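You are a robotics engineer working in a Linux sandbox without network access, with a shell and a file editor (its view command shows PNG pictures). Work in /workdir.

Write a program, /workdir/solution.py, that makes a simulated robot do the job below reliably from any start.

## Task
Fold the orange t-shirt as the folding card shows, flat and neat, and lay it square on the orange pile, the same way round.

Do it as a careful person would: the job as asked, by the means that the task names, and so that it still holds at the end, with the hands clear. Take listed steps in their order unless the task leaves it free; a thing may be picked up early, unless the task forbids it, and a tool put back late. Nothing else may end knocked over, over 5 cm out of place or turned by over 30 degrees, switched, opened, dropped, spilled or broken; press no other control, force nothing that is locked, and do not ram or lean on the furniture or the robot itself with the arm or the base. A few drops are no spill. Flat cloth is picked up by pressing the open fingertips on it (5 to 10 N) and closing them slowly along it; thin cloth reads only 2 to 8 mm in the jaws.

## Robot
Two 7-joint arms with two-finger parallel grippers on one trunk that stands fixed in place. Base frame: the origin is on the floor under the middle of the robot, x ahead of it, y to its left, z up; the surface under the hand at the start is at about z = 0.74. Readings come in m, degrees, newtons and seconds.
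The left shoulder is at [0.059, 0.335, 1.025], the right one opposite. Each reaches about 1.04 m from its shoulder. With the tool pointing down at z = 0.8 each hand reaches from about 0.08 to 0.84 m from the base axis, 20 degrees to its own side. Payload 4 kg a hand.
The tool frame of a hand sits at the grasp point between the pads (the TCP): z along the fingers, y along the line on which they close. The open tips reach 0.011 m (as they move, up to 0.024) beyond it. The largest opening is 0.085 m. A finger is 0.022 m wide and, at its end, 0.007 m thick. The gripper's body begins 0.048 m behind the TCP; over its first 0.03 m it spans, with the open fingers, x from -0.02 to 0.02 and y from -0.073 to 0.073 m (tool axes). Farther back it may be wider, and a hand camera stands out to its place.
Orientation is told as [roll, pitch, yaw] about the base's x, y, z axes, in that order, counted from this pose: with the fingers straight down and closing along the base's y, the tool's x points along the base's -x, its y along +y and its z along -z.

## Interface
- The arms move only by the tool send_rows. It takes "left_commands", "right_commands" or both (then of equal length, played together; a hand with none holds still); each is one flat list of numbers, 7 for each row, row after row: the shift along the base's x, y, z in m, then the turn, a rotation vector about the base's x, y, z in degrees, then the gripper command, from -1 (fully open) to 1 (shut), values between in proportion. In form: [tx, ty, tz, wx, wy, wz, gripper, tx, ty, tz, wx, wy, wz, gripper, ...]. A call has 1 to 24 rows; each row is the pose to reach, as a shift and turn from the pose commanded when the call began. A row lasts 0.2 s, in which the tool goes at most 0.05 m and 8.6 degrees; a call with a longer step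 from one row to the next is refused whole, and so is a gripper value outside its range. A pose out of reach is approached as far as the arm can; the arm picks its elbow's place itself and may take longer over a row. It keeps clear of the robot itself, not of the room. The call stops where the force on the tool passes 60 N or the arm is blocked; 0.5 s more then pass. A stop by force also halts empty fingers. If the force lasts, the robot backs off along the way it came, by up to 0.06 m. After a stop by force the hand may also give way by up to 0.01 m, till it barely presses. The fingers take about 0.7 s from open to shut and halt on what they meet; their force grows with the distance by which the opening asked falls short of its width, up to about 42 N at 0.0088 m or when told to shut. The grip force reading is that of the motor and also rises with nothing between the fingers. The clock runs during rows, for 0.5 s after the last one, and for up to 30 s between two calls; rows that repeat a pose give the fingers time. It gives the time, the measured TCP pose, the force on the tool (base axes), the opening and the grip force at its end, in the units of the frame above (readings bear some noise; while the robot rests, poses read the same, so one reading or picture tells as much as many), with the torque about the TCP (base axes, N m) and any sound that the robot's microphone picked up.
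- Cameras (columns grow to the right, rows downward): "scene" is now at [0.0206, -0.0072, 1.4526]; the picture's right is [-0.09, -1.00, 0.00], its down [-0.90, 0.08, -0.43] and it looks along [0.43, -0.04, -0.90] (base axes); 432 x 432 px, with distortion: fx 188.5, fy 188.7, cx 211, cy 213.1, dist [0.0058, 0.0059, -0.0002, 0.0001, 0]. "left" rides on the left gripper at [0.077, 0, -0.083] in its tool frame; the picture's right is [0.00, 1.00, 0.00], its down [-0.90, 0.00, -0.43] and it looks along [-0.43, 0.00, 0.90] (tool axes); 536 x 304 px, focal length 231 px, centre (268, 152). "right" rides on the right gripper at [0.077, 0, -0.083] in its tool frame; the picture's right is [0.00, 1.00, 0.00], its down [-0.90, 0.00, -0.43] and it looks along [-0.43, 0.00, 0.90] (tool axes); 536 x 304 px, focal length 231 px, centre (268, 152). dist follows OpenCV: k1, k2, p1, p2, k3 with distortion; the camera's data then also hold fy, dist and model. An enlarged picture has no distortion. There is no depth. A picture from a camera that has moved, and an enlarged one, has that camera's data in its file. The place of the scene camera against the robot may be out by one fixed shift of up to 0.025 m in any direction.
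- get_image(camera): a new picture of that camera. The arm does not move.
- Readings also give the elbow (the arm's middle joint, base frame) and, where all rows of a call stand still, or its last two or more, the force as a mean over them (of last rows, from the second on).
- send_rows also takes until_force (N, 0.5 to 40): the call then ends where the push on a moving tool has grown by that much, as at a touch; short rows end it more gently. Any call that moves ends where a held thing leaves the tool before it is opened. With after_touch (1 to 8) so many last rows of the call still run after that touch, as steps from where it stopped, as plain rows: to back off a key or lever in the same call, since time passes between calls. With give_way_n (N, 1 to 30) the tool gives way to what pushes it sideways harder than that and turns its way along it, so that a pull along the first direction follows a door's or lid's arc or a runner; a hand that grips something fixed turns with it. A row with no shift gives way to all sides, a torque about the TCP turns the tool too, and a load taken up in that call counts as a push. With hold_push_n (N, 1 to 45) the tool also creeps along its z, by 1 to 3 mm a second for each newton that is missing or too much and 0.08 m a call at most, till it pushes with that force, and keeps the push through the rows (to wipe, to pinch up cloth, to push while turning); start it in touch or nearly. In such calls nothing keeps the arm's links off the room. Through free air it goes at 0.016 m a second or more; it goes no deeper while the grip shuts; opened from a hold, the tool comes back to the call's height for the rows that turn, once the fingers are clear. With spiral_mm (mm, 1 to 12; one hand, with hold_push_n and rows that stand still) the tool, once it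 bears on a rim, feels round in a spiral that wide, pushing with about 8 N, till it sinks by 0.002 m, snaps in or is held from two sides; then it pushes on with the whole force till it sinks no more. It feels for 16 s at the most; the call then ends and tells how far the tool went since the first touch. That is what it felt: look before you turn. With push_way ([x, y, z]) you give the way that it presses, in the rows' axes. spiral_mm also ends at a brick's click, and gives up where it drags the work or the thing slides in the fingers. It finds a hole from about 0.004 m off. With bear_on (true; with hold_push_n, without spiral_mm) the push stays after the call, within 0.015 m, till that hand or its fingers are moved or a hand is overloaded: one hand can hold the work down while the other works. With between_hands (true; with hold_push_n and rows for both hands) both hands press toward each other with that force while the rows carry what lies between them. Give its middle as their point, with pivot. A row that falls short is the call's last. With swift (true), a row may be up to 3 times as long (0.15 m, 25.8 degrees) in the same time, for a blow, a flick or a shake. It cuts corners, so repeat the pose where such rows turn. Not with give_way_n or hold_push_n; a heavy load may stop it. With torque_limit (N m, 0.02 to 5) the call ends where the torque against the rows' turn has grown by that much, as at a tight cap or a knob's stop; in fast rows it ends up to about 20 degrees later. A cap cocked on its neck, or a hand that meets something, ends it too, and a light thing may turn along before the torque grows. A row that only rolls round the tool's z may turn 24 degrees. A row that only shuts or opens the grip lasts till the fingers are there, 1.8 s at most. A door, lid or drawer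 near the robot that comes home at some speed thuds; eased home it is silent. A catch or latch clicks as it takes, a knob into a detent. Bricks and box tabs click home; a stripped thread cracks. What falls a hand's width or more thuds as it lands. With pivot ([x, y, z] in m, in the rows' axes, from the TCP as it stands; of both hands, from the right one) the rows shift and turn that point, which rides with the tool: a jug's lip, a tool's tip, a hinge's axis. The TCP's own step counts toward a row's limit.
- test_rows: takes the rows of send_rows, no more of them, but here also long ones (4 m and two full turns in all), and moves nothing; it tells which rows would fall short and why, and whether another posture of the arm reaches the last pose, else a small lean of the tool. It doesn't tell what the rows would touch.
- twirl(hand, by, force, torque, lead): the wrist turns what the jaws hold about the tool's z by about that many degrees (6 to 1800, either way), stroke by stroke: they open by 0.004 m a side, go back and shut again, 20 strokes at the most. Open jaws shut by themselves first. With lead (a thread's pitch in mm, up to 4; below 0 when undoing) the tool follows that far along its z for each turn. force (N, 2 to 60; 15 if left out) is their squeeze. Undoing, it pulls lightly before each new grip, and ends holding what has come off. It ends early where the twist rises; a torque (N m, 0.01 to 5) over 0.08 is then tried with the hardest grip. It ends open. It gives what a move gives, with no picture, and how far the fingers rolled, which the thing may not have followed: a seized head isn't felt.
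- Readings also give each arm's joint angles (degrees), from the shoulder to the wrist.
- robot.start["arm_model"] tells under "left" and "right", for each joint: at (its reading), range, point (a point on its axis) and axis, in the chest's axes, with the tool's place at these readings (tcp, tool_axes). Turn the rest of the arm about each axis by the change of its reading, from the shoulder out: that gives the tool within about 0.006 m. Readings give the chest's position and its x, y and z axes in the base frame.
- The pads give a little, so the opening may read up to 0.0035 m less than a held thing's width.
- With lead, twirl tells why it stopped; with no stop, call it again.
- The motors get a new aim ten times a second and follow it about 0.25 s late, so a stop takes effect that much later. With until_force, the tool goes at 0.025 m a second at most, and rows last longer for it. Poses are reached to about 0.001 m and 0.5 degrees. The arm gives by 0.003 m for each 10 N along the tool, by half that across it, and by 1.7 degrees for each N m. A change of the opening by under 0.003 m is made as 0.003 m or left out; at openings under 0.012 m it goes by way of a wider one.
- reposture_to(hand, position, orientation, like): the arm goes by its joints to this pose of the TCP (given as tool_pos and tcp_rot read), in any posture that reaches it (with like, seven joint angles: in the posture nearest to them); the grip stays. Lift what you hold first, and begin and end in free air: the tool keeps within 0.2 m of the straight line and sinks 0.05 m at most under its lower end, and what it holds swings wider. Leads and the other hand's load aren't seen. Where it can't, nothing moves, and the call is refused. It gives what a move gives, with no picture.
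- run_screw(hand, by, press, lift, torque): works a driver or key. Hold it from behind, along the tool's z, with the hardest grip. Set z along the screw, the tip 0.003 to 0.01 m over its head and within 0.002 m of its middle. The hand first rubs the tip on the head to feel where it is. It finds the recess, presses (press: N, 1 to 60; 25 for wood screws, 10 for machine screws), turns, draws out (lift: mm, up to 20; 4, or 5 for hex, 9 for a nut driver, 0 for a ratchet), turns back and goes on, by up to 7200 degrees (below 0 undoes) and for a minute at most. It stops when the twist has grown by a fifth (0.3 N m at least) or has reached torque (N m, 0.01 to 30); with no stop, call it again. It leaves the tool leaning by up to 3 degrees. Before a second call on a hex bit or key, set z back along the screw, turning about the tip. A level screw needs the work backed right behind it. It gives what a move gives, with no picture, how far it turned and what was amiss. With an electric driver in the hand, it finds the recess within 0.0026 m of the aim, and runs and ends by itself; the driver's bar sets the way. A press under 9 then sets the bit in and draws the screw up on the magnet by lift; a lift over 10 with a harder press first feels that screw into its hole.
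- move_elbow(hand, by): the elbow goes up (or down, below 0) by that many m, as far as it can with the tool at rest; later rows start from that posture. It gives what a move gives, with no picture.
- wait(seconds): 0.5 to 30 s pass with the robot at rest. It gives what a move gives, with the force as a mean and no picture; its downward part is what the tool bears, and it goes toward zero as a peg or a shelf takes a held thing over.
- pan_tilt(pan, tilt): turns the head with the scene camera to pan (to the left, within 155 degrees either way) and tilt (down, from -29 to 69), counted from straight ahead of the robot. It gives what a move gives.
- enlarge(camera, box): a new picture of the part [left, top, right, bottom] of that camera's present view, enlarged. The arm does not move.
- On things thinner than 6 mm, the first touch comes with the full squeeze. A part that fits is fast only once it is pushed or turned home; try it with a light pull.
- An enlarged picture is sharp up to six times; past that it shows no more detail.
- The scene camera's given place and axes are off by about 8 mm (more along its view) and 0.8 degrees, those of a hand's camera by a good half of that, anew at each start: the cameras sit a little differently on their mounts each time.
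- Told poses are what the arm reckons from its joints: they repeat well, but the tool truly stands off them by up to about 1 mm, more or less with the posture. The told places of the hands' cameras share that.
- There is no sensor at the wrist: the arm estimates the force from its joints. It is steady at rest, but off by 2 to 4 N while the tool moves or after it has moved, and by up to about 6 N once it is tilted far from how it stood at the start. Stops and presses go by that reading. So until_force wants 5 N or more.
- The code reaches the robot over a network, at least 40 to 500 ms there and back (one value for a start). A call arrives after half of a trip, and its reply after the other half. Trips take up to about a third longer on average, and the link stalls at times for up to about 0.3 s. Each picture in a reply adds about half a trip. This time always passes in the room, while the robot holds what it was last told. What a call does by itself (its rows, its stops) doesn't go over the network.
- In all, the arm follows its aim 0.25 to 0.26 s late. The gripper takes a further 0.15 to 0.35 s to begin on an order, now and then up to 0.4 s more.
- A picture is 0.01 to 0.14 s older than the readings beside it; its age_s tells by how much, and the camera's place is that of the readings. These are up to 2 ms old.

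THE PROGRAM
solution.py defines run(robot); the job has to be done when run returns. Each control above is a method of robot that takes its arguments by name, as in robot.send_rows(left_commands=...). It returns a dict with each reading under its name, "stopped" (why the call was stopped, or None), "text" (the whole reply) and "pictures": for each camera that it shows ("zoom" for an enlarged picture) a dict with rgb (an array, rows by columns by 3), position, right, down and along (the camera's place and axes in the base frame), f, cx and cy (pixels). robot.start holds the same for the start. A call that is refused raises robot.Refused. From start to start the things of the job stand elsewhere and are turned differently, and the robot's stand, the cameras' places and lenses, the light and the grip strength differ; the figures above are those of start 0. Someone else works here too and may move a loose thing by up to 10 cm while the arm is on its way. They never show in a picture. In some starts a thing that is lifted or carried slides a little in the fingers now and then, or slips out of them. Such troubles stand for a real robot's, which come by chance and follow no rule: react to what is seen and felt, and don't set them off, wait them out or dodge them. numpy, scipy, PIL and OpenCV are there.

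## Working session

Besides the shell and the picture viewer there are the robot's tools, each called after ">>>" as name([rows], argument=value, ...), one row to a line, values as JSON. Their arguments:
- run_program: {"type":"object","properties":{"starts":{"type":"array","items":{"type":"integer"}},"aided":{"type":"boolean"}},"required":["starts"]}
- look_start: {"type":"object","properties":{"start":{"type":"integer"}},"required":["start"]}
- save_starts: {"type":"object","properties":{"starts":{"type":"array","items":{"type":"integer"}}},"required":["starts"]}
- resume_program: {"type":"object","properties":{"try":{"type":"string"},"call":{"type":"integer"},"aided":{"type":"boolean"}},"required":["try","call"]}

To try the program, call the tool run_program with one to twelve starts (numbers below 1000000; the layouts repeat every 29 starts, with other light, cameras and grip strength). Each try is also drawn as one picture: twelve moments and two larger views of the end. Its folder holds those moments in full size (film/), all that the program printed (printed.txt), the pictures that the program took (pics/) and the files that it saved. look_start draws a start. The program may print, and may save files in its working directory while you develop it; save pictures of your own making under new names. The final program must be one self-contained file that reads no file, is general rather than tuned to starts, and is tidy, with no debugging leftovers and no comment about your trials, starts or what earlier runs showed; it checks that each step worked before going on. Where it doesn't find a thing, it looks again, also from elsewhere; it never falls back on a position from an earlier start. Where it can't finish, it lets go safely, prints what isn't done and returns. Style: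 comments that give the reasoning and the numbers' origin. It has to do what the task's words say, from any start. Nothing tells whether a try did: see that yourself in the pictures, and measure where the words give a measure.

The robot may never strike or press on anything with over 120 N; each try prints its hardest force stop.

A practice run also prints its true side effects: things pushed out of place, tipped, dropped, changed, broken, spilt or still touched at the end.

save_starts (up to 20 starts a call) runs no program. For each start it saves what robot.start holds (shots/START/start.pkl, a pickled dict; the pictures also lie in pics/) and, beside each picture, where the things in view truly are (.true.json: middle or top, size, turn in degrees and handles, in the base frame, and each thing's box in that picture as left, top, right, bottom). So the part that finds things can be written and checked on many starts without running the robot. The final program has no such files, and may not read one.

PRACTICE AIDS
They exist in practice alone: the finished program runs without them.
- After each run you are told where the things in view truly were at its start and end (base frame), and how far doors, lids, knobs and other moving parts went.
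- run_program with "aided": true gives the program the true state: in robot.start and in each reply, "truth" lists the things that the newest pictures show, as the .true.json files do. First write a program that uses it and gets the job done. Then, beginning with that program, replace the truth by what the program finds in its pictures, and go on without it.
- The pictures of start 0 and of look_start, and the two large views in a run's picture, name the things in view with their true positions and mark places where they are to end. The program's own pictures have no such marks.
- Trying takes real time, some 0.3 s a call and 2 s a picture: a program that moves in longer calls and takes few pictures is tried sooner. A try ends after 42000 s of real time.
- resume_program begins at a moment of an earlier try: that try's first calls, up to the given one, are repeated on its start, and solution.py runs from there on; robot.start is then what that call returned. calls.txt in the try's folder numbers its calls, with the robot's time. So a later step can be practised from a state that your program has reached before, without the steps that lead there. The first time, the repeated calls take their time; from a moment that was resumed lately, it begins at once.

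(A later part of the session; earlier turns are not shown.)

```bash
cd /workdir && sed -n 400,780p final.py
```

```text
        reply = getattr(self.robot, name)(**arguments)
        self.now.update(reply)
        return reply

    def opening(self, hand):
        return self.now[hand + "_opening"]

    def both_hold(self):
        return all(self.asked[hand] == 0 and self.opening(hand) > HOLDS for hand in HANDS)

    def pose(self, hand):
        R = Rotation.from_euler("xyz", self.now[hand + "_tcp_rot"], degrees=True).as_matrix() @ FINGERS_DOWN
        return Pose(np.array(self.now[hand + "_tool_pos"]) + TIP * R[:, 2], R, self.asked[hand])

    def play(self, paths, **options):
        """Send {hand: poses}, a pose to the row, in calls of at most 24 rows."""
        count = len(next(iter(paths.values())))
        for part in np.array_split(np.arange(count), -(-count // 24)):
            rows = {}
            for hand, path in paths.items():
                start, numbers = self.pose(hand), []
                for tip, R, opening in (path[i] for i in part):
                    numbers += [*(tip - start.tip - TIP * (R[:, 2] - start.R[:, 2])),
                                *Rotation.from_matrix(R @ start.R.T).as_rotvec(degrees=True),
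                                np.clip(1 - 2 * opening / FULL_OPENING, -1, 1)]
                    self.asked[hand] = opening
                rows[hand + "_commands"] = [float(number) for number in numbers]
            stopped = self.call("send_rows", **rows, **options)["stopped"]
            if stopped:
                raise (Slip if "left the tool" in stopped else Trouble)(stopped)

    def nearest(self, stops):
        """The index of the stop that the hands are nearest to."""
        return int(np.argmin([sum(np.linalg.norm(pose.tip - self.pose(hand).tip) for hand, pose in stop.items())
                              for stop in stops]))

    def move(self, *stops, step=0.04, halt_at_slip=False, **options):
        """Go through the stops, each {hand: pose}, on straight lines. Rows are at most `step` and 7.5
        degrees long, which keeps the TCP within the robot's 0.05 and 8.6 degrees. After a slip the move
        is finished, unless the caller wants a halt and a hand is indeed empty."""
        last = {hand: self.pose(hand) for hand in stops[0]}
        paths = {hand: [] for hand in last}
        for stop in stops:
            stop = {hand: pose._replace(R=self.arms[hand].leant(pose.tip, pose.R)) for hand, pose in stop.items()}
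            turns = {hand: Rotation.from_matrix(stop[hand].R @ last[hand].R.T) for hand in stop}
            rows = int(1 + max(max(np.linalg.norm(stop[hand].tip - last[hand].tip) / step,
                                   np.degrees(turns[hand].magnitude()) / 7.5) for hand in stop))
            for hand, (tip, R, _) in last.items():
                for share in np.arange(1, rows + 1) / rows:
                    paths[hand].append(Pose(tip + share * (stop[hand].tip - tip),
                                            Rotation.from_rotvec(share * turns[hand].as_rotvec()).as_matrix() @ R,
                                            stop[hand].opening))
            last = stop
        try:
            self.play(paths, **options)
        except Slip:
            if self.both_hold() or not halt_at_slip:
                rows = [dict(zip(paths, poses)) for poses in zip(*paths.values())]
                self.move(*rows[self.nearest(rows):], step=step, halt_at_slip=halt_at_slip, **options)

    def feel(self, *stops, force):
        """Move slowly, and tell whether a push of that force ended the move early."""
        try:
            self.move(*stops, step=0.02, until_force=force)
        except Trouble:
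            return True
        return False

    def shift(self, hands, *offsets, opening=None):
        """Go through these offsets from where the hands are, without turning."""
        poses = {hand: self.pose(hand) for hand in hands}
        self.move(*({hand: Pose(tip + offset, R, asked if opening is None else opening)
                     for hand, (tip, R, asked) in poses.items()} for offset in offsets))

    @staticmethod
    def rest_pose(hand):
        """High and to the side, where the hand hides none of the work from the scene camera. The yaw
        lies midway between those that the pinches need."""
        return Pose(np.array([0.5, 0.3 * SIDE[hand], TABLE + 0.24]), upright(-135 * SIDE[hand]), 0.04)

    def straighten(self, hand):
        """Go to the rest pose in the usual posture, if the arm is not near that: left to itself, the
        elbow drifts from move to move."""
        tip, R, _ = self.rest_pose(hand)
        tcp = tip - TIP * R[:, 2]
        angles = self.arms[hand].posture(SIDE[hand], tcp, R, ELBOW_LEAN[hand])
        if np.abs(angles - self.now[hand + "_joint angles"]).max() > 12:
            self.call("reposture_to", hand=hand, position=tcp.tolist(), like=angles.tolist(),
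                      orientation=Rotation.from_matrix(R @ FINGERS_DOWN).as_euler("xyz", degrees=True).tolist())

    def rest(self):
        """Rise clear of cloth and pile, then go to the rest poses."""
        away = [hand for hand in HANDS if np.linalg.norm(self.pose(hand).tip - self.rest_pose(hand).tip) > 0.01]
        if away:
            raised = {}
            for hand in away:
                tip, R, _ = self.pose(hand)
                raised[hand] = Pose(tip + UP * max(0, TABLE + 0.14 - tip[2]), R, 0.04)
            self.move(raised, {hand: self.rest_pose(hand) for hand in away})
            for hand in away:
                self.straighten(hand)

    def aim(self, pan, tilt):
        self.call("pan_tilt", pan=pan, tilt=tilt)
        self.scene = self.picture("scene")

    def picture(self, camera):
        return View(self.call("get_image", camera=camera)["pictures"][camera])

    def zoom(self, middle, half, camera="scene"):
        """An enlarged, corrected view of a square of the table."""
        whole = self.scene if camera == "scene" else self.picture(camera)
        square = [[middle[0] + x, middle[1] + y, TABLE] for x in (-half, half) for y in (-half, half)]
        pixels = whole.pixels(np.array(square)).clip(0, whole.rgb.shape[1::-1])
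        box = [int(edge) for edge in (*pixels.min(0), *pixels.max(0))]
        return View(self.call("enlarge", camera=camera, box=box)["pictures"]["zoom"]).corrected(self.errors[camera])

    def overhead(self, middle, half):
        """The same from the left hand's camera, right above the square, where a thing's height does not
        shift it in the picture. The lean keeps the fingers out of the middle of the view."""
        R = upright(-135) @ turn(LEFT, 15)
        self.move({"left": Pose(np.r_[middle[:2], TABLE + 0.48] - R @ HAND_CAMERA, R, FULL_OPENING)})
        return self.zoom(middle, half, "left")


# ----------------------------------------------------------------- the job

class Job:
    def __init__(self, robot):
        self.rig = Rig(robot)
        self.middle = self.pile_middle = None   # where shirt and pile were last seen or put
        self.shirt = self.pile = None           # their frames

    # -- finding things

    def search(self):
        """The spread shirt is the largest orange thing, the pile the next."""
        rig = self.rig
        rig.shift(HANDS, np.zeros(3))   # rows count from the commanded pose: make that the measured one
        for pan, tilt in HEAD_AIMS:
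            rig.aim(pan, tilt)
            things = Plan(rig.scene, (0.5, 0.1), 0.6, TABLE).things()
            if len(things) > 1:
                self.middle, self.pile_middle = things[0].middle, things[1].middle
                return
            rig.rest()
        raise Trouble("the shirt and its pile are not both to be seen")

    def calibrate(self):
        """Find the errors of the cameras' mounts, which are larger than a pinch forgives.

        All three cameras must see the shirt's outline in one place. The hands' cameras look twice, from
        two poses far apart in yaw, so that their own errors turn with them and can be told apart.
        """
        rig = self.rig
        sights = []
        for turned in (False, True):
            if turned:
                for hand in HANDS:
                    rig.straighten(hand)
            scene = rig.zoom(self.middle, 0.3)
            for shirt in Plan(scene, self.middle, 0.36, TABLE + 0.002).things()[:1]:
                for index, hand in enumerate(HANDS, 1):
                    view = rig.picture(hand)
                    plan = Plan(view, self.middle, 0.36, TABLE + 0.002)
                    for patch in plan.things()[:1]:
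                        # Where the outline borders on black it is a finger's or the picture's edge.
                        rim = patch.outline[::6]
                        cells = np.round((rim[:, :2] - plan.corner) / plan.CELL).astype(int)
                        darkest = cv2.erode(plan.rgb[..., 0], np.ones((15, 15)))[tuple(cells.T)]
                        clear = darkest > 0.55 * np.median(plan.rgb[..., 0][patch.mask > 0])
                        if clear.any():
                            sights.append((scene, shirt, view, index, view.pixels(rim[clear])))
        if not sights:
            raise Trouble("the hands' cameras do not see the shirt")

        def misfit(x):
            errors = x.reshape(3, 6)
            return np.concatenate([
                shirt.outside(scene.points(scene.corrected(errors[0]).pixels(
                    view.corrected(errors[index]).points(pixels, shirt.plan.z)), shirt.plan.z))
                for scene, shirt, view, index, pixels in sights])

        # The errors that the robot's description names: scene camera 0.008 plus a fixed shift, and
        # 0.8 degrees (0.014 rad); the hands' cameras a good half of 0.008 and of that angle.
        spread = [0.015] * 3 + [0.014] * 3 + ([0.004] * 3 + [0.008] * 3) * 2
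        rig.errors = dict(zip(rig.errors, robust_fit(misfit, spread, (0.02, 0.008, 0.003, 0.0015)).reshape(3, 6)))

    def find(self, near, half, height, views):
        """The cloth about the point `near`, as seen at `height` over the table.

        If it is missing the next view is wider, and if it lies off the middle the next one is centred on
        it. It may have been moved by 0.1, so anything within 0.16 is taken for it.
        """
        patch = None
        for view in views:
            things = Plan(view(near, half), near, half + 0.06, TABLE + height).things()
            gaps = [np.linalg.norm((thing.middle - near)[:2]) for thing in things]
            if min(gaps, default=1) > 0.16:
                half += 0.08
                continue
            patch = things[np.argmin(gaps)]
            if min(gaps) < 0.04:
                break
            near = patch.middle
        if patch is None:
            raise Trouble("the orange cloth is not to be seen any more")
        return patch

    def look(self, height=0.002, half=0.3):
        """The shirt, with the hands out of the way; `height` is that of its outline."""
        rig = self.rig
        rig.rest()
        patch = self.find(self.middle, half, height, (rig.zoom, rig.zoom, rig.overhead))
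        self.middle = patch.middle
        return patch

    def look_at_pile(self, from_above=False, height=0.75 * PILE_HEIGHT):
        """The pile. Its outline is that of the top shirt, at half that shirt's thickness."""
        rig = self.rig
        views = (rig.overhead, rig.overhead, rig.zoom) if from_above else (rig.zoom, rig.zoom, rig.overhead)
        patch = self.find(self.pile_middle, 0.17 if from_above else 0.18, height, views)
        self.pile_middle = patch.middle
        return patch

    def measure_pile(self):
        """The frame on the middle of the pile's top. The print lies in the half away from the collar."""
        patch = self.look_at_pile(from_above=True)
        if patch.print is None:
            raise Trouble("no print shows on top of the pile")
        way = patch.middle - patch.print
        frame = fit_strip(patch, np.degrees(np.arctan2(way[1], way[0])), 0.07)
        along = frame.local(patch.outline)[:, 0]
        self.pile = Frame(frame.at((along.min() + along.max()) / 2, 0, PILE_HEIGHT), frame.yaw)

    def follow_pile(self, seen):
        """Carry the pile's frame along if the pile has been moved since the scene camera saw `seen`.

        A view counts only if cloth and print have kept their areas, so that nothing hides a part; a shift
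        under 0.008 is within what the hanging shirt's shadow can make of it. Gives the newest patch.
        """
        if seen.print is None:
            return seen
        for patch in Plan(self.rig.zoom(seen.middle, 0.24), seen.middle, 0.3, seen.plan.z).things():
            whole = abs(patch.area / seen.area - 1) < 0.15 and abs(patch.print_area / seen.print_area - 1) < 0.12
            if whole and patch.print is not None and np.linalg.norm(patch.print - seen.print) > 0.008:
                pile = self.pile
                turned = fit_strip(patch, pile.yaw, 0.06).yaw - fit_strip(seen, pile.yaw, 0.06).yaw
                self.pile = Frame(patch.print + turn(UP, turned) @ (pile.origin - seen.print), pile.yaw + turned)
                self.pile_middle = patch.middle
                return patch
        return seen

    def has_moved(self, patch):
        """Whether cloth now shows (over 6 cm2, 7 mm out) where there was none. The hands hide some of it
        by now, so cloth that is missing tells nothing."""
        old = patch.plan
        new = Plan(self.rig.zoom(old.middle, old.half - 0.06), old.middle, old.half, old.z)
        fresh = (new.orange > cv2.dilate(old.orange, np.ones((15, 15)))) & (patch.field < 0.03)
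        return fresh.sum() * Plan.CELL ** 2 > 0.0006

    # -- taking hold and letting go

    def bite(self, hand, edge, inward, grip, yaw=None, roll=0):
        """The pose in which the open fingers just touch down astride the cloth's edge. A `roll` about
        the closing line leans the wrist away from the other arm and leaves both tips down."""
        R = turn(np.cross(inward, UP), grip.tilt) @ closing_along(inward, -135 * SIDE[hand] if yaw is None else yaw)
        tip = edge + inward * (grip.depth - grip.opening / 2)
        R = self.rig.arms[hand].leant(tip, turn(R[:, 1], -roll) @ R, R[:, 1])
        # Either the inner finger meets the cloth first, or the outer one's back (0.005 farther out) the
        # table. A rolled finger stands on its corner, and the tips draw back a little as they open.
        slope = np.sin(np.radians(grip.tilt))
        tip[2] = (TABLE + max(grip.thickness - grip.opening / 2 * slope, (grip.opening / 2 + 0.005) * slope)
                  + HALF_FINGER * abs(R[2, 0]) - 0.03 * max(0, grip.opening - 0.02))
        return Pose(tip, R, grip.opening)

    def pinch(self, bites):
        """Come down ever more slowly, press, and close by stages while the press is kept up."""
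        rig = self.rig
        rig.move(*({hand: pose._replace(tip=pose.tip + UP * up) for hand, pose in bites.items()}
                   for up in (0.035, 0.012, 0.003, -0.0012)))
        rig.play({hand: [rig.pose(hand)._replace(opening=opening)
                         for opening in (pose.opening, pose.opening, max(0.013, pose.opening / 2), 0)]
                  for hand, pose in bites.items()}, hold_push_n=PINCH_FORCE)

    def take(self, plan, close, height=0.002, half=0.3):
        """Look, and take the cloth with both hands; again if it has moved or a hand comes up empty.

        plan(patch) gives {hand: pose} and what else it found, which is handed on; close(poses) shuts
        the fingers there, starting from above.
        """
        rig = self.rig
        for attempt in range(4):
            patch = self.look(height, half)
            poses, found = plan(patch)
            rig.move({hand: pose._replace(tip=pose.tip + UP * 0.08) for hand, pose in poses.items()})
            if attempt < 2 and self.has_moved(patch):
                continue
            # Cloth that slips while the fingers shut is not held by all its layers, if at all.
            with suppress(Slip):
                close(poses)
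                if rig.both_hold():
                    return found
            self.let_go()
        raise Trouble("the fingers could not pick the cloth up")

    def carry(self, *legs, step=0.04):
        """Take the cloth through these lists of stops, checking the hold after each. If a hand loses it,
        go back the same way and put it down, so that it falls flat again, and give False."""
        rig = self.rig
        way = [{hand: rig.pose(hand)._replace(tip=rig.pose(hand).tip + UP * 0.008) for hand in HANDS}]
        for leg in legs:
            way += leg
            rig.move(*leg, step=step, halt_at_slip=True)
            if not rig.both_hold():
                rig.move(*way[max(0, rig.nearest(way) - 1)::-1])
                self.let_go()
                return False
        return True

    def let_go(self, onward=0.0, opening=0.03):
        """Open, and draw the finger that is under the edge out by `onward` before rising: else it would
        lift the edge with it."""
        self.rig.shift(HANDS, np.zeros(3), opening=opening)
        self.rig.shift(HANDS, onward + UP * 0.004, onward * 1.3 + UP * 0.03)

    # -- 1: face down

    def flip(self):
        """Lift the shirt by its shoulders till it hangs, set the hem down at the far side, and lay the
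        shirt toward the robot: it ends face down, collar first."""
        rig = self.rig
        # The hands take the shoulder line just beyond the seams: farther in the sleeves droop and fold
        # under, farther out the collar sags and does so.
        wide = 0.178

        def plan(patch):
            shirt = fit_shirt(patch, 0)
            tops = {hand: 0.3 + patch.reach(shirt.at(0.3, side * wide), shirt.along) for hand, side in SIDE.items()}
            bites = {hand: self.bite(hand, shirt.at(tops[hand], side * wide), -shirt.along, SHOULDER_GRIP)
                     for hand, side in SIDE.items()}
            return bites, (shirt, np.mean(list(tops.values())) - SHOULDER_GRIP.depth, table_edge(patch, shirt))

        # The shirt is to lie before the robot, or as much to the right as clears the pile with a sleeve
        # (0.258) and a finger.
        rig.rest()
        y1 = min(0.0, self.look_at_pile().outline[:, 1].min() - 0.295)
        shirt, drop, edge = self.take(plan, self.pinch)     # drop: the length that hangs below the fingers
        apart = np.linalg.norm(rig.pose("left").tip - rig.pose("right").tip)
        x0, y0 = shirt.origin[0], shirt.at(drop)[1]
        # The hem goes just far enough for the collar to end on the table, and stays short of where the
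        # collar lay: the card stands close behind that.
        hem = np.clip(edge + LENGTH, x0 + 0.4, x0 + 0.43)

        def held(x, z, pitch, share=1.0, roll=0):
            """Both hands on the shoulder line. By share 1 it has come square and to y1, and is drawn
            0.012 wider so that the collar stands up. Pitch points the fingers ahead, for reach."""
            frame = Frame([x, y0 + share * (y1 - y0), TABLE + z], shirt.yaw * (1 - share))
            return {hand: Pose(frame.at(0, side * (apart + share * 0.012) / 2),
                               turn(AHEAD, side * roll) @ turn(LEFT, -pitch) @ upright(frame.yaw - 90 * side), 0)
                    for hand, side in SIDE.items()}

        # Up on an arc about the hem, which keeps the cloth taut, till the hem hangs 0.04 clear.
        if not self.carry([held(x0 + drop - 0.015, 0.066, 0, 0.1)],
                          [held(x0 + 0.305, 0.236, 10, 0.4), held(x0 + 0.34, drop + 0.04, 25, 0.8),
                           held(hem + 0.025, drop + 0.045, 30)]):
            return
        # Down as the end of a catenary. Its level pull, as a length of cloth, is a share of the part laid:
        # 0.4 at first, to turn the hem the right way, then 0.15, well under what friction holds, so the
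        # shirt neither piles up nor slides. Rolling the hands by 17, about the shoulders' slope, tightens
        # the top edge and carries the collar ahead.
        roll, path = 17, []
        for share in (0.02, 0.08, 0.16, 0.27, 0.4, 0.54, 0.67, 0.8, 0.9):
            laid = share * drop
            hanging, pull = drop - laid, laid * np.interp(share, (0.16, 0.54), (0.4, 0.15))
            path.append(held(hem + 0.015 * (1 - share) - laid - pull * np.arcsinh(hanging / pull),
                             np.hypot(hanging, pull) - pull + 0.008, np.interp(share, (0, 0.8), (30, 0)),
                             roll=np.interp(share, (0, 0.4), (0, roll))))
        rig.move(*path, held(hem - drop, 0.013, 0, roll=roll), step=0.035)
        self.let_go(-AHEAD * 0.012, 0.035)
        self.middle = np.array([hem - CENTROID, y1, TABLE])
```

```bash
cd /workdir && sed -n 780,1140p final.py; cat fin.py; python3 -m pyflakes final.py 2>&1 | head
```

```text
        self.middle = np.array([hem - CENTROID, y1, TABLE])

    def open_collar(self, missing, height):
        """Turn a collar that fell back on the shirt out again: the left hand pins the hem while the right
        one, open, sweeps under the flap at `height`. A flap doubles what is `missing` from the outline."""
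        rig, shirt = self.rig, self.shirt
        R = closing_along(shirt.across, 180)

        def pin(up):    # leaning 25 to its own side, out of the other arm's way
            return {"left": Pose(shirt.at(0.05, 0, up), turn(shirt.along, 25) @ R, 0)}

        def rake(along, up):
            return {"right": Pose(shirt.at(along, 0, up - 0.011), R, 0.08)}     # the open tips are that short

        start = min(0.29, LENGTH - 2 * missing - 0.02)
        rig.move(pin(0.08))
        rig.move({**pin(0.03), **rake(start, 0.09)})
        rig.move({**pin(0.015), **rake(start, 0.03)}, {**pin(0.006), **rake(start, height + 0.004)})
        rig.play({"left": [rig.pose("left")] * 3}, hold_push_n=5, bear_on=True)
        # A flap weighs next to nothing: 6 N means that a finger has caught in a wrinkle, so back out.
        if rig.feel(rake(start + 0.01, height), rake(0.39, height + 0.002), rake(LENGTH + 0.03, 0.035), force=6):
            rig.shift(["right"], -shirt.along * 0.04 + UP * 0.004, -shirt.along * 0.07 + UP * 0.03)

    def turn_face_down(self):
        for _ in range(3):
            self.flip()
            patch = self.look()
            if patch.print is None:
                break
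        else:
            raise Trouble("the shirt still lies face up")
        # Wrinkles take up to 0.02 out of the outline; 0.03 missing at the collar is a fold. The first
        # sweep passes over the wrinkles, the second goes lower.
        along, across = shirt_outline()
        for height in (0.016, 0.01, None):
            self.shirt = fit_shirt(patch, 180)
            misfit = patch.outside(self.shirt.at(along, across))
            missing = misfit[(np.abs(across) < 0.1) & (along > 0.3)].max()
            if np.median(np.abs(misfit)) > 0.015:
                raise Trouble("the shirt does not lie spread out")
            if missing < 0.03:
                return
            if height is None:
                raise Trouble("the collar lies folded over")
            self.open_collar(missing, height)
            patch = self.look()

    # -- 2: sides and sleeves in

    def swing_side(self, side, limits):
        """Swing one side (1: the shirt frame's left) over by its hem corner and its cuff. `limits` tells
        where the shirt's sides lie folded already."""
        rig = self.rig
        cuff_hand, hem_hand = HANDS[::-side]    # the arm on that side takes the cuff, which lies farther out
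        grips = {hem_hand: CORNER_GRIP, cuff_hand: CUFF_GRIP}
        # A fold's loop bulges about 0.01 beyond its line, so the lines lie that far inside the card's
        # half width; a little less at the shoulder, where the flap is short.
        half_hem, half_top = FOLD_LINE - 0.011, FOLD_LINE - 0.009

        def plan(patch):
            shirt = self.shirt = fit_shirt(patch, self.shirt.yaw, *limits, hint=self.shirt)
            out = side * shirt.across
            # The hem hand stands its finger's half width and 0.007 more up the side from the corner.
            corner = shirt.local(patch.farthest(out - shirt.along, shirt.at(0, side * HALF_BODY)))[0] + 0.018
            cuff = patch.farthest(out + 0.3 * shirt.along, shirt.at(0.33, side * 0.25))
            edges = {hem_hand: shirt.at(corner, side * patch.reach(shirt.at(corner + 0.005), out)),
                     cuff_hand: cuff - 0.004 * shirt.along}
            # Edges and fold lines count toward this side. The first fold goes by the middles of hem and
            # collar (0.003 out: the second flap will draw it in). The second sets the width at the hem,
            # and at the top shares any error between the width and the collar's being in the middle.
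            hem, top = (side * patch.sides(shirt, *alongs)[::side] for alongs in ((0.03, 0.07), (0.36, 0.39)))
            collar = side * collar_middle(patch, shirt)
            if limits[0] == -1:
                lines = {hem_hand: hem.mean() + half_hem, cuff_hand: collar + half_top + 0.003}
            else:
                lines = {hem_hand: hem[0] + 2 * half_hem, cuff_hand: (collar + top[0] + 3 * half_top) / 2}
            bites = {hand: self.bite(hand, edges[hand], -out, grips[hand], 180, -20 * (hand == hem_hand))
                     for hand in HANDS}
            return bites, (shirt, edges, lines)

        shirt, edges, lines = self.take(plan, self.pinch)
        # Each hand goes on a half ellipse about its fold line, 0.7 as high as a circle so that the flap
        # stays slack and drags nothing, and ends above the layers under it. The stiff hem corner is taken
        # a little farther and tipped over by 25; the sleeve, which reaches the far fold, a little less far.
        extra = {hem_hand: 0.004, cuff_hand: -0.007}
        end_height = {hem_hand: 0.019, cuff_hand: 0.014}
        shares = np.linspace(0.1, 1, 12)
        path = [{} for _ in shares]
        for hand in HANDS:
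            start = rig.pose(hand)
            gripped = side * shirt.local(edges[hand])[1] - grips[hand].depth
            radius = max(0, gripped - lines[hand].clip(0.06, 0.1) + extra[hand])
            for stop, share in zip(path, shares):
                tip = start.tip - side * shirt.across * radius * (1 - np.cos(np.pi * share))
                tip[2] = TABLE + 0.7 * radius * np.sin(np.pi * share) + 0.002 + end_height[hand] * share
                stop[hand] = Pose(tip, turn(shirt.along, side * 25 * share * (hand == hem_hand)) @ start.R, 0)
        # Past the top of the swing a flap that slips falls the right way, so there is no going back.
        if self.carry(path[:5]):
            rig.move(*path[5:])
            self.let_go(-side * shirt.across * 0.018)
            self.middle = shirt.at(CENTROID)

    def fold_side(self, side, limits):
        """A side counts as folded once it is over half way in from the body's edge to the fold line."""
        for _ in range(3):
            self.swing_side(side, limits)
            if (side * self.shirt.local(self.look().outline)[:, 1]).max() < FOLD_LINE + 0.045:
                return
        raise Trouble("a side of the shirt would not stay folded")

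    def draw_left(self, by):
        """Draw the shirt toward the robot's left by the side that is folded already."""
        def plan(patch):
            shirt = self.shirt = fit_shirt(patch, self.shirt.yaw, -FOLD_LINE, 1, hint=self.shirt)
            return {hand: self.bite(hand, shirt.at(along, -patch.reach(shirt.at(along), -shirt.across)),
                                    shirt.across, CUFF_GRIP, 180, roll)
                    for hand, along, roll in (("left", 0.35, 0), ("right", 0.05, -20))}, None

        self.take(plan, self.pinch)
        self.rig.shift(HANDS, UP * 0.008 + LEFT * 0.01, UP * 0.008 + LEFT * by)
        self.let_go(LEFT * 0.018)
        self.shirt = Frame(self.shirt.origin + LEFT * by, self.shirt.yaw)
        self.middle = self.middle + LEFT * by

    def fold_sides(self):
        """First the side next to the pile, which frees room there. If the shirt then lies so far right that
        the left arm cannot reach the other hem corner (0.85 from its shoulder, leaning) or the right
        elbow would near the wall, it is drawn into that room, keeping a hand's width off the pile."""
        self.fold_side(-1, (-1, 1))
        y = self.shirt.origin[1]
        ahead, aside, _ = self.shirt.at(0, HALF_BODY) - self.rig.arms["left"].shoulder
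        wanted = max(-aside - np.sqrt(max(0, 0.85 ** 2 - ahead ** 2)), -0.045 - y)
        if wanted > 0.02:
            room = self.look_at_pile().outline[:, 1].min() - FOLD_LINE - 0.065 - y
            self.draw_left(min(wanted + 0.015, room))
        self.fold_side(1, (-FOLD_LINE, 1))

    # -- 3: hem to collar

    def swing_hem(self):
        """Swing the hem over onto the collar."""
        rig, grip = self.rig, HEM_GRIP
        wide = 0.058    # off the middle: on the folded-in flaps, with room for both hands between

        def collar_end(patch, strip):
            """The collar's tips along the strip, and the strip's middle at the shoulders."""
            collar = strip.local(patch.outline)[:, 0].max()
            return np.array([collar, patch.sides(strip, collar - 0.05, collar - 0.07, collar - 0.09).mean()])

        def plan(patch):
            strip = fit_strip(patch, self.shirt.yaw, 0.17)
            middle = patch.sides(strip, -0.19, -0.17).mean()
            bites = {}
            for hand, side in SIDE.items():
                hem = patch.reach(strip.at(0, middle - side * wide), -strip.along)
                bites[hand] = self.bite(hand, strip.at(-hem, middle - side * wide), strip.along, grip)
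            # Shutting, the fingers draw the whole strip back by about half their opening.
            return bites, (strip, collar_end(patch, strip) - [grip.opening / 2, 0])

        def path(shares, collar, middle):
            """A flat half ellipse, as for the sides, that ends on the layers at the collar. The hem's edge
            lies the bite's depth beyond the fingers, and stops 0.003 short so as not to show."""
            last = collar - grip.depth - 0.003
            radius = (last - first) / 2
            return [{hand: Pose(strip.at(first + radius * (1 - np.cos(np.pi * share)),
                                         aside + share * (middle - aside) - side * wide,
                                         0.65 * radius * np.sin(np.pi * share) + 0.004 + 0.02 * share),
                                closing_along(strip.along, -90 * side), 0) for hand, side in SIDE.items()}
                    for share in shares]

        strip, end = self.take(plan, self.pinch, 0.006, 0.26)
        self.shirt = strip
        first, aside, _ = np.mean([strip.local(rig.pose(hand).tip) for hand in HANDS], 0)
        if not self.carry(path(np.linspace(0.08, 0.43, 6), *end), step=0.045):
            return
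        # Half way, see where the collar truly is by now. An answer 0.03 off means that a hand hides it.
        near = strip.at(end[0] - 0.085)
        for patch in Plan(rig.zoom(near, 0.16), near, 0.2, TABLE + 0.006).things()[:1]:
            now = collar_end(patch, strip)
            if np.abs(now - end).max() < 0.03:
                end = now
        rig.move(*path(np.linspace(0.5, 1, 8), *end), step=0.045)
        self.let_go(strip.along * 0.018, 0.035)
        self.middle = strip.at(end[0] - FOLDED[0] / 2)

    def fold_hem(self):
        """A strip that still has nearly its whole length is swung again; one folded must be near 0.22."""
        for _ in range(3):
            self.swing_hem()
            length = np.ptp(self.shirt.local(self.look(0.011, 0.26).outline)[:, 0])
            if length < 0.85 * LENGTH:
                break
        if length > FOLDED[0] + 0.05:
            raise Trouble("the hem did not come to the collar")

    # -- 4: turn over, pile

    def on_fold(self, frame, along, up, pitch):
        """Both hands on the packet's fold, fingers pointing ahead by `pitch`, or as near that as both reach."""
        def poses(degrees):
            return {hand: Pose(frame.at(along, side * SCOOP.wide, up),
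                               frame.R @ turn(LEFT, -degrees) @ turn(AHEAD, -side * SCOOP.roll) @ upright(-90), 0)
                    for hand, side in SIDE.items()}

        return min((poses(degrees) for degrees in sorted(range(-45, 81, 5), key=lambda d: abs(d - pitch))),
                   key=lambda option: sum(self.rig.arms[hand].strain(*option[hand][:2]) for hand in HANDS))

    def lift_packet(self):
        """Lift the folded shirt by its fold till it hangs higher than the pile, and give its length."""
        rig = self.rig

        def plan(patch):
            packet = fit_strip(patch, self.shirt.yaw, 0.07)
            folds = {hand: patch.reach(packet.at(0, -side * SCOOP.wide), -packet.along) for hand, side in SIDE.items()}
            length = packet.local(patch.outline)[:, 0].max() + np.mean(list(folds.values()))
            slope, half, poses = np.radians(SCOOP.tilt), SCOOP.opening / 2, {}
            for hand, side in SIDE.items():
                R = turn(np.cross(packet.along, UP), SCOOP.tilt) @ closing_along(packet.along, -90)
                R = turn(R[:, 1], -side * SCOOP.roll) @ R
                # The lower finger's back corner (it is 0.007 thick) is on the table.
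                tip = packet.at(SCOOP.under - folds[hand] + half * np.cos(slope), -side * SCOOP.wide,
                                (half + 0.007) * np.sin(slope) + HALF_FINGER * abs(R[2, 0]))
                poses[hand] = Pose(tip + R[:, 2] * TIP_RETREAT * (SCOOP.opening / FULL_OPENING) ** 2, R, SCOOP.opening)
            return poses, (packet, length)

        def scoop(poses):
            """Come down 0.012 before the fold, slide in bearing lightly on the table, and shut."""
            slide = self.shirt.along * (SCOOP.under + 0.012)
            rig.move(*({hand: pose._replace(tip=pose.tip - share * slide + UP * up) for hand, pose in poses.items()}
                       for share, up in ((1, 0.04), (1, 0.012), (1, 0.002), (1, -0.001), (0.67, -0.001),
                                         (0.33, -0.001), (0, -0.001))))
            rig.play({hand: [rig.pose(hand)._replace(opening=opening) for opening in (SCOOP.opening / 2, 0)]
                      for hand in HANDS})

        for _ in range(3):
            packet, length = self.take(plan, scoop, 0.011, 0.17)
            drop = length - SCOOP.depth
            # Up over the open end, which stays where it lies; the fingers swing from back to ahead meanwhile.
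            here = Frame([*(rig.pose("left").tip + rig.pose("right").tip)[:2] / 2, TABLE], packet.yaw - 180)
            path = [self.on_fold(here, *stop) for stop in (
                (-0.015, 0.05, -30), (-0.04, 0.13, -20), (-0.06, drop + 0.02, 10),
                (-0.04, PILE_HEIGHT + drop + CLEARANCE, 25))]
            if self.carry(path[:1], path[1:], step=0.035):
                return length
        raise Trouble("the folded shirt would not stay in the fingers")

    def collar_error(self):
        """How far the laid shirt's neck is from its place on the pile, (along, across), as the right hand's
        camera sees it from just above. Zero if the neck cannot be made out."""
        rig, pile = self.rig, self.pile
        view = rig.picture("right").corrected(rig.errors["right"])
        for patch in Plan(view, pile.at(0.05), 0.15, pile.origin[2] + 0.012).things()[:1]:
            neck = find_neck(patch, pile)
            if neck is not None:
                return neck - [FOLDED[0] / 2 - (LENGTH - NECK), 0]
        return np.zeros(2)

    def lay_packet(self, length, seen):
        """Set the hanging packet's open end on the pile's collar end and lay it back: so it comes down
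        turned over. It never hangs quite straight, so the collar is looked at before the hands let go,
        and if it is off by over half of what the card allows, the packet is lifted and laid again."""
        rig = self.rig
        # Laid flat, the fold lies 0.052 beyond the fingertips: their depth, and the loop's bulge.
        far, end, drop = FOLDED[0] / 2, 0.052 - length / 2, length - SCOOP.depth
        # Straight down till the end bears on the pile, then back and down as the packet unrolls. The hands
        # stop 0.045 above the pile, the loop's own height: any lower would press a crease into the front.
        stops = ((far, drop + CLEARANCE, 25), (far, drop, 25), (far - 0.035, drop - 0.035, 20),
                 (end + 0.07, 0.085, 15), (end + 0.018, 0.058, 15), (end, 0.045, 10))
        # Where the collar would land if the hands went by the pile alone; as a rule a little to the left.
        error = np.array([0, 0.008])

        def path():
            """The stops, shifted along the pile and turned about the hands' last place to cancel the error."""
            skew = error[1] / (far - end)
            frame = Frame(self.pile.at(-error[0], skew * end), self.pile.yaw - np.degrees(skew))
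            return [self.on_fold(frame, *stop) for stop in stops]

        seen = self.follow_pile(seen)
        rig.move(path()[0])
        self.follow_pile(seen)
        for last in (False, False, True):
            if not rig.both_hold():
                raise Trouble("the folded shirt slipped from a hand")
            rig.move(*path(), step=0.03)
            off = self.collar_error()
            if last or np.abs(off).max() < ALLOWED / 2 or not rig.both_hold():
                break
            rig.move(*path()[-2::-1], step=0.03)
            error += 0.8 * off    # not all of it, since a part is chance
        # Open only enough to free the cloth, and draw the fingers straight back off the fold.
        rig.shift(HANDS, np.zeros(3), opening=0.03)
        poses = {hand: rig.pose(hand) for hand in HANDS}
        rig.move(*({hand: pose._replace(tip=pose.tip - back * pose.R[:, 2] + UP * up) for hand, pose in poses.items()}
                   for back, up in ((0.045, 0.003), (0.06, 0.05))), step=0.02)
        rig.rest()

    def turn_onto_pile(self):
        self.measure_pile()
        self.rig.rest()
        seen = self.look_at_pile()
        self.lay_packet(self.lift_packet(), seen)

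    def pat_flat(self):
        """The sleeves and the fold puff the shirt up, and friction holds it flatter once it has been
        pressed. Four rows of pats, the fingertips spread evenly across, go down to the layers' own
        thickness or to a light push. A shirt stands 0.045 high at most, so the hand travels at 0.055."""
        rig, pile = self.rig, self.pile
        R = closing_along(pile.across, -135)

        def at(along, across, up):
            return {"left": Pose(pile.at(along, across, up), R, FOLDED[1] / 4)}

        spots = [(along, side * FOLDED[1] / 4) for along in (0.055, 0.01, -0.035, -0.08) for side in (-1, 1)]
        for spot in spots:
            rig.move(at(*spot, 0.055), at(*spot, 0.025))
            rig.feel(at(*spot, 0.004), force=10)
            rig.move(at(*spot, 0.055))
        rig.rest()

    def check_pile(self):
        """Seen from above, the front must show, centred, and no edge may stand out beyond the card's limit."""
        patch = self.look_at_pile(from_above=True, height=PILE_HEIGHT + 0.008)
        self.rig.rest()
        if patch.print is None:
            raise Trouble("the shirt's front does not show on top")
        rim = self.pile.local(patch.outline)[:, :2]
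        off = max(*(np.abs(rim).max(0) - FOLDED / 2), abs(self.pile.local(patch.print)[1]))
        if off > ALLOWED:
            raise Trouble(f"the shirt lies {1000 * off:.0f} mm off the pile's edges")

    def give_up(self):
        """Bring any cloth down to just over the pile's height, let it go and take the hands away."""
        rig = self.rig
        if 0 in rig.asked.values():
            lowest = min(rig.pose(hand).tip[2] for hand in HANDS)
            rig.shift(HANDS, -UP * max(0, lowest - TABLE - PILE_HEIGHT - 0.04))
            self.let_go(opening=0.04)
        rig.rest()


def run(robot):
    job = Job(robot)
    steps = (("find the shirt and its pile", job.search), ("check the cameras", job.calibrate),
             ("turn the shirt face down", job.turn_face_down), ("fold sides and sleeves in", job.fold_sides),
             ("fold the hem to the collar", job.fold_hem), ("turn it over onto the pile", job.turn_onto_pile),
             ("pat it flat", job.pat_flat), ("have it lie square on the pile", job.check_pile))
    for number, (_, step) in enumerate(steps):
        try:
            step()
        except (Trouble, robot.Refused) as trouble:
            print(f"Not done: {', '.join(name for name, _ in steps[number:])} ({trouble}).")
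            try:
                job.give_up()
            except (Trouble, robot.Refused) as more:
                print(f"The hands could not be brought clear ({more}).")
            return
    print("The shirt is folded and lies square on its pile.")
# fin.py RUN starts ncol [idx]: last left-hand picture as a plan in the pile's frame; green: pile outline, thin: +-17 mm
import sys,glob,pickle,re
from tools import *
import sol
run,starts,n=sys.argv[1:4]; idxs=[int(i) for i in (sys.argv[4] if len(sys.argv)>4 else '-1').split(',')]; ims=[]
for s in starts.split(','):
  for idx in idxs:
    E=pickle.load(open(f'runs/{run}_start{s}/errors.pkl','rb'))
    T=json.load(open(f'shots/{int(s)%29}/pics/000_scene.true.json'))['things']; t=max([t for t in T if t['name'].startswith('folded')],key=lambda t:t['centre'][2])
    F=sol.Frame([*t['centre'][:2],0.795],t['yaw']+90)
    v=sol.View(load(sorted(glob.glob(f'runs/{run}_start{s}/pics/*_zoom.png'))[idx])).corrected(E['left'])
    k=1250; a,c=np.meshgrid(np.arange(0.17,-0.17,-1/k),np.arange(0.15,-0.15,-1/k),indexing='ij')
    im=cv2.remap(v.rgb,v.pixels(F.at(a,c)).astype('f4'),None,cv2.INTER_CUBIC); im=np.clip(im*(200/np.percentile(im,88)),0,255).astype('u1')
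    for d,col in ((0,(0,200,0)),(0.017,(90,90,255)),(-0.017,(90,90,255))):
        g=im.copy(); cv2.rectangle(g,(int((0.15-0.0945-d)*k),int((0.17-0.1145-d)*k)),(int((0.15+0.0945+d)*k),int((0.17+0.1145+d)*k)),col,1); im=cv2.addWeighted(im,0.5,g,0.5,0)
    cv2.putText(im,s,(3,16),0,0.6,(0,150,0),2); ims.append(im)
save('v/a.png',tile(ims,int(n)))
python3.13: No module named pyflakes
```

>>> run_program(starts=[169,170,171,172,173,174,175,176,177,178,179,180])

```text
start 169: the program ran to its end; ended at 250 s after 125 calls; force stops 0; side effects: none; picture: runs/029_start169/film.png
truly, at the start (base frame, m): orange t-shirt middle [0.531, -0.051, 0.742], its own corners (two of the hem, then the upper outer ends) [[0.289, 0.099, 0.742], [0.311, -0.233, 0.742], [0.662, -0.295, 0.743], [0.629, 0.208, 0.743]], the middle of its top edge [0.734, -0.038, 0.742], 100% lying open; folded orange t-shirt middle [0.48, 0.423, 0.771], turned -103.0 degrees; folded orange t-shirt middle [0.49, 0.422, 0.75], turned -106.0 degrees
truly, at the end (base frame, m): orange t-shirt middle [0.473, 0.425, 0.793], its own corners (two of the hem, then the upper outer ends) [[0.56, 0.434, 0.786], [0.539, 0.353, 0.784], [0.53, 0.451, 0.792], [0.489, 0.401, 0.798]], the middle of its top edge [0.59, 0.396, 0.783], 29% lying open; folded orange t-shirt middle [0.48, 0.423, 0.771], turned -103.0 degrees; folded orange t-shirt middle [0.49, 0.422, 0.75], turned -106.0 degrees; folding card middle [0.848, 0.2, 0.873], turned -88.0 degrees
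The shirt is folded and lies square on its pile.

start 170: the program ran to its end; ended at 261 s after 114 calls; force stops 0; side effects: none; picture: runs/029_start170/film.png
truly, at the start (base frame, m): orange t-shirt middle [0.511, 0.02, 0.742], its own corners (two of the hem, then the upper outer ends) [[0.274, 0.178, 0.742], [0.285, -0.155, 0.742], [0.633, -0.228, 0.743], [0.617, 0.275, 0.743]], the middle of its top edge [0.714, 0.026, 0.742], 100% lying open; folded orange t-shirt middle [0.403, 0.428, 0.771], turned -88.0 degrees; folded orange t-shirt middle [0.413, 0.432, 0.75], turned -91.0 degrees; folding card middle [0.827, 0.306, 0.873], turned -90.0 degrees
truly, at the end (base frame, m): orange t-shirt middle [0.39, 0.429, 0.793], its own corners (two of the hem, then the upper outer ends) [[0.485, 0.465, 0.786], [0.49, 0.407, 0.788], [0.412, 0.463, 0.79], [0.415, 0.418, 0.793]], the middle of its top edge [0.505, 0.43, 0.783], 26% lying open; folded orange t-shirt middle [0.403, 0.428, 0.771], turned -88.0 degrees; folded orange t-shirt middle [0.413, 0.432, 0.75], turned -91.0 degrees; folding card middle [0.827, 0.306, 0.873], turned -90.0 degrees
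The shirt is folded and lies square on its pile.

start 171: the program ran to its end; ended at 219 s after 117 calls; force stops 0; side effects: none; picture: runs/029_start171/film.png
truly, at the start (base frame, m): orange t-shirt middle [0.472, -0.086, 0.742], its own corners (two of the hem, then the upper outer ends) [[0.229, 0.064, 0.742], [0.253, -0.268, 0.742], [0.604, -0.329, 0.743], [0.568, 0.174, 0.742]], the middle of its top edge [0.674, -0.071, 0.742], 100% lying open; folding card middle [0.791, 0.132, 0.873], turned -92.0 degrees; folded orange t-shirt middle [0.509, 0.429, 0.771], turned -75.0 degrees
truly, at the end (base frame, m): orange t-shirt middle [0.503, 0.427, 0.793], its own corners (two of the hem, then the upper outer ends) [[0.591, 0.488, 0.788], [0.595, 0.413, 0.79], [0.533, 0.465, 0.79], [0.529, 0.407, 0.794]], the middle of its top edge [0.614, 0.459, 0.783], 28% lying open; folded orange t-shirt middle [0.509, 0.429, 0.771], turned -75.0 degrees; folded orange t-shirt middle [0.518, 0.442, 0.75], turned -77.0 degrees; folding card middle [0.791, 0.132, 0.873], turned -92.0 degrees
The shirt is folded and lies square on its pile.

start 172: the program ran to its end; ended at 221 s after 117 calls; force stops 0; side effects: none; picture: runs/029_start172/film.png
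truly, at the start (base frame, m): orange t-shirt middle [0.514, -0.027, 0.742], its own corners (two of the hem, then the upper outer ends) [[0.278, 0.134, 0.742], [0.287, -0.199, 0.742], [0.636, -0.276, 0.743], [0.622, 0.229, 0.743]], the middle of its top edge [0.717, -0.021, 0.742], 100% lying open; folded orange t-shirt middle [0.52, 0.449, 0.771], turned -89.0 degrees; folded orange t-shirt middle [0.53, 0.453, 0.75], turned -91.0 degrees; folding card middle [0.84, 0.212, 0.873], turned -91.0 degrees
truly, at the end (base frame, m): orange t-shirt middle [0.515, 0.452, 0.792], its own corners (two of the hem, then the upper outer ends) [[0.591, 0.517, 0.784], [0.581, 0.437, 0.788], [0.54, 0.483, 0.787], [0.546, 0.428, 0.799]], the middle of its top edge [0.638, 0.453, 0.773], 30% lying open; folded orange t-shirt middle [0.52, 0.449, 0.771], turned -89.0 degrees; folded orange t-shirt middle [0.53, 0.453, 0.75], turned -91.0 degrees; folding card middle [0.84, 0.212, 0.873], turned -91.0 degrees
The shirt is folded and lies square on its pile.

start 173: the program ran to its end; ended at 219 s after 117 calls; force stops 0; side effects: none; picture: runs/029_start173/film.png
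truly, at the start (base frame, m): orange t-shirt middle [0.503, 0.036, 0.742], its own corners (two of the hem, then the upper outer ends) [[0.27, 0.201, 0.742], [0.273, -0.132, 0.742], [0.619, -0.215, 0.743], [0.614, 0.289, 0.743]], the middle of its top edge [0.706, 0.038, 0.742], 100% lying open; folded orange t-shirt middle [0.446, 0.49, 0.771], turned -112.0 degrees; folding card middle [0.833, 0.234, 0.873], turned -90.0 degrees; folded orange t-shirt middle [0.455, 0.495, 0.75], turned -115.0 degrees
truly, at the end (base frame, m): orange t-shirt middle [0.442, 0.494, 0.793], its own corners (two of the hem, then the upper outer ends) [[0.546, 0.491, 0.788], [0.516, 0.424, 0.79], [0.479, 0.541, 0.79], [0.474, 0.492, 0.796]], the middle of its top edge [0.547, 0.443, 0.783], 27% lying open; folded orange t-shirt middle [0.446, 0.49, 0.771], turned -112.0 degrees; folded orange t-shirt middle [0.455, 0.495, 0.75], turned -115.0 degrees; folding card middle [0.833, 0.234, 0.873], turned -90.0 degrees
The shirt is folded and lies square on its pile.

start 174: the program ran to its end; ended at 221 s after 115 calls; force stops 0; side effects: none; picture: runs/029_start174/film.png
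truly, at the start (base frame, m): orange t-shirt middle [0.521, 0.037, 0.742], its own corners (two of the hem, then the upper outer ends) [[0.282, 0.193, 0.742], [0.298, -0.14, 0.742], [0.648, -0.209, 0.743], [0.623, 0.294, 0.742]], the middle of its top edge [0.724, 0.047, 0.742], 100% lying open; folding card middle [0.845, 0.199, 0.873], turned -87.0 degrees; folded orange t-shirt middle [0.463, 0.46, 0.771], turned -121.0 degrees; folded orange t-shirt middle [0.471, 0.463, 0.75], turned -123.0 degrees
truly, at the end (base frame, m): orange t-shirt middle [0.457, 0.464, 0.793], its own corners (two of the hem, then the upper outer ends) [[0.559, 0.436, 0.787], [0.52, 0.389, 0.789], [0.514, 0.487, 0.791], [0.474, 0.44, 0.793]], the middle of its top edge [0.557, 0.404, 0.783], 28% lying open; folded orange t-shirt middle [0.463, 0.46, 0.771], turned -121.0 degrees; folded orange t-shirt middle [0.471, 0.463, 0.75], turned -123.0 degrees; folding card middle [0.845, 0.199, 0.873], turned -87.0 degrees
The shirt is folded and lies square on its pile.

start 175: the program ran to its end; ended at 245 s after 116 calls; force stops 0; side effects: none; picture: runs/029_start175/film.png
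truly, at the start (base frame, m): orange t-shirt middle [0.46, -0.145, 0.742], its own corners (two of the hem, then the upper outer ends) [[0.211, -0.007, 0.742], [0.25, -0.338, 0.742], [0.604, -0.382, 0.743], [0.545, 0.119, 0.743]], the middle of its top edge [0.662, -0.121, 0.742], 100% lying open; folded orange t-shirt middle [0.509, 0.36, 0.771], turned -90.0 degrees; folded orange t-shirt middle [0.519, 0.363, 0.75], turned -92.0 degrees; folding card middle [0.793, 0.041, 0.873], turned -90.0 degrees
truly, at the end (base frame, m): orange t-shirt middle [0.498, 0.362, 0.794], its own corners (two of the hem, then the upper outer ends) [[0.595, 0.393, 0.786], [0.59, 0.331, 0.791], [0.522, 0.382, 0.793], [0.521, 0.343, 0.795]], the middle of its top edge [0.615, 0.355, 0.783], 27% lying open; folded orange t-shirt middle [0.509, 0.36, 0.771], turned -90.0 degrees; folded orange t-shirt middle [0.519, 0.363, 0.75], turned -92.0 degrees; folding card middle [0.793, 0.041, 0.873], turned -90.0 degrees
The shirt is folded and lies square on its pile.

start 176: the program ran to its end; ended at 280 s after 116 calls; force stops 0; side effects: none; picture: runs/029_start176/film.png
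truly, at the start (base frame, m): orange t-shirt middle [0.463, -0.078, 0.742], its own corners (two of the hem, then the upper outer ends) [[0.223, 0.077, 0.742], [0.24, -0.256, 0.742], [0.591, -0.324, 0.743], [0.565, 0.18, 0.743]], the middle of its top edge [0.666, -0.067, 0.742], 100% lying open; folded orange t-shirt middle [0.49, 0.355, 0.771], turned -114.0 degrees; folded orange t-shirt middle [0.499, 0.36, 0.75], turned -116.0 degrees; folding card middle [0.786, 0.147, 0.873], turned -88.0 degrees
truly, at the end (base frame, m): orange t-shirt middle [0.478, 0.364, 0.793], its own corners (two of the hem, then the upper outer ends) [[0.582, 0.341, 0.787], [0.56, 0.293, 0.787], [0.511, 0.387, 0.791], [0.509, 0.339, 0.793]], the middle of its top edge [0.577, 0.316, 0.785], 26% lying open; folded orange t-shirt middle [0.49, 0.355, 0.771], turned -114.0 degrees; folded orange t-shirt middle [0.499, 0.36, 0.75], turned -116.0 degrees; folding card middle [0.786, 0.147, 0.873], turned -88.0 degrees
The shirt is folded and lies square on its pile.

start 177: the program ran to its end; ended at 256 s after 116 calls; force stops 0; side effects: none; picture: runs/029_start177/film.png
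truly, at the start (base frame, m): orange t-shirt middle [0.45, -0.003, 0.742], its own corners (two of the hem, then the upper outer ends) [[0.216, 0.16, 0.742], [0.222, -0.173, 0.742], [0.569, -0.253, 0.743], [0.56, 0.252, 0.743]], the middle of its top edge [0.653, 0.001, 0.742], 100% lying open; folding card middle [0.792, 0.228, 0.873], turned -86.0 degrees; folded orange t-shirt middle [0.368, 0.358, 0.771], turned -98.0 degrees; folded orange t-shirt middle [0.378, 0.354, 0.75], turned -100.0 degrees
truly, at the end (base frame, m): orange t-shirt middle [0.359, 0.364, 0.793], its own corners (two of the hem, then the upper outer ends) [[0.458, 0.378, 0.788], [0.453, 0.321, 0.788], [0.387, 0.394, 0.791], [0.39, 0.365, 0.794]], the middle of its top edge [0.474, 0.347, 0.783], 27% lying open; folded orange t-shirt middle [0.368, 0.358, 0.771], turned -98.0 degrees; folded orange t-shirt middle [0.378, 0.354, 0.75], turned -100.0 degrees; folding card middle [0.792, 0.228, 0.873], turned -86.0 degrees
The shirt is folded and lies square on its pile.

start 178: the program ran to its end; ended at 224 s after 114 calls; force stops 0; side effects: none; picture: runs/029_start178/film.png
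truly, at the start (base frame, m): orange t-shirt middle [0.46, 0.085, 0.742], its own corners (two of the hem, then the upper outer ends) [[0.219, 0.237, 0.742], [0.239, -0.095, 0.742], [0.59, -0.16, 0.743], [0.559, 0.343, 0.743]], the middle of its top edge [0.663, 0.097, 0.742], 100% lying open; folded orange t-shirt middle [0.377, 0.449, 0.771], turned -108.0 degrees; folded orange t-shirt middle [0.386, 0.45, 0.75], turned -110.0 degrees; folding card middle [0.783, 0.234, 0.873], turned -92.0 degrees
truly, at the end (base frame, m): orange t-shirt middle [0.361, 0.456, 0.793], its own corners (two of the hem, then the upper outer ends) [[0.457, 0.447, 0.789], [0.439, 0.406, 0.789], [0.4, 0.474, 0.79], [0.387, 0.44, 0.793]], the middle of its top edge [0.472, 0.411, 0.783], 27% lying open; folded orange t-shirt middle [0.377, 0.449, 0.771], turned -108.0 degrees; folded orange t-shirt middle [0.386, 0.45, 0.75], turned -110.0 degrees; folding card middle [0.783, 0.234, 0.873], turned -92.0 degrees
The shirt is folded and lies square on its pile.

start 179: the program ran to its end; ended at 249 s after 127 calls; force stops 0; side effects: none; picture: runs/029_start179/film.png
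truly, at the start (base frame, m): orange t-shirt middle [0.476, -0.012, 0.742], its own corners (two of the hem, then the upper outer ends) [[0.235, 0.14, 0.742], [0.255, -0.192, 0.742], [0.605, -0.258, 0.743], [0.576, 0.246, 0.743]], the middle of its top edge [0.679, -0.001, 0.742], 100% lying open; folded orange t-shirt middle [0.432, 0.456, 0.771], turned -100.0 degrees; folding card middle [0.811, 0.218, 0.873], turned -90.0 degrees; folded orange t-shirt middle [0.442, 0.454, 0.75], turned -103.0 degrees
truly, at the end (base frame, m): orange t-shirt middle [0.426, 0.461, 0.793], its own corners (two of the hem, then the upper outer ends) [[0.513, 0.487, 0.786], [0.489, 0.409, 0.784], [0.467, 0.476, 0.787], [0.458, 0.423, 0.796]], the middle of its top edge [0.546, 0.433, 0.781], 28% lying open; folded orange t-shirt middle [0.432, 0.456, 0.771], turned -100.0 degrees; folded orange t-shirt middle [0.442, 0.454, 0.75], turned -103.0 degrees; folding card middle [0.811, 0.218, 0.873], turned -90.0 degrees
The shirt is folded and lies square on its pile.

start 180: the program ran to its end; ended at 233 s after 118 calls; force stops 0; side effects: none; picture: runs/029_start180/film.png
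truly, at the start (base frame, m): orange t-shirt middle [0.439, 0.002, 0.742], its own corners (two of the hem, then the upper outer ends) [[0.199, 0.156, 0.742], [0.217, -0.176, 0.742], [0.567, -0.244, 0.743], [0.54, 0.26, 0.743]], the middle of its top edge [0.642, 0.013, 0.742], 100% lying open; folded orange t-shirt middle [0.386, 0.521, 0.771], turned -92.0 degrees
truly, at the end (base frame, m): orange t-shirt middle [0.38, 0.52, 0.793], its own corners (two of the hem, then the upper outer ends) [[0.477, 0.561, 0.787], [0.461, 0.49, 0.789], [0.418, 0.564, 0.79], [0.428, 0.505, 0.794]], the middle of its top edge [0.496, 0.513, 0.783], 28% lying open; folded orange t-shirt middle [0.386, 0.521, 0.771], turned -92.0 degrees; folded orange t-shirt middle [0.396, 0.522, 0.75], turned -95.0 degrees; folding card middle [0.808, 0.194, 0.873], turned -90.0 degrees
The shirt is folded and lies square on its pile.
```

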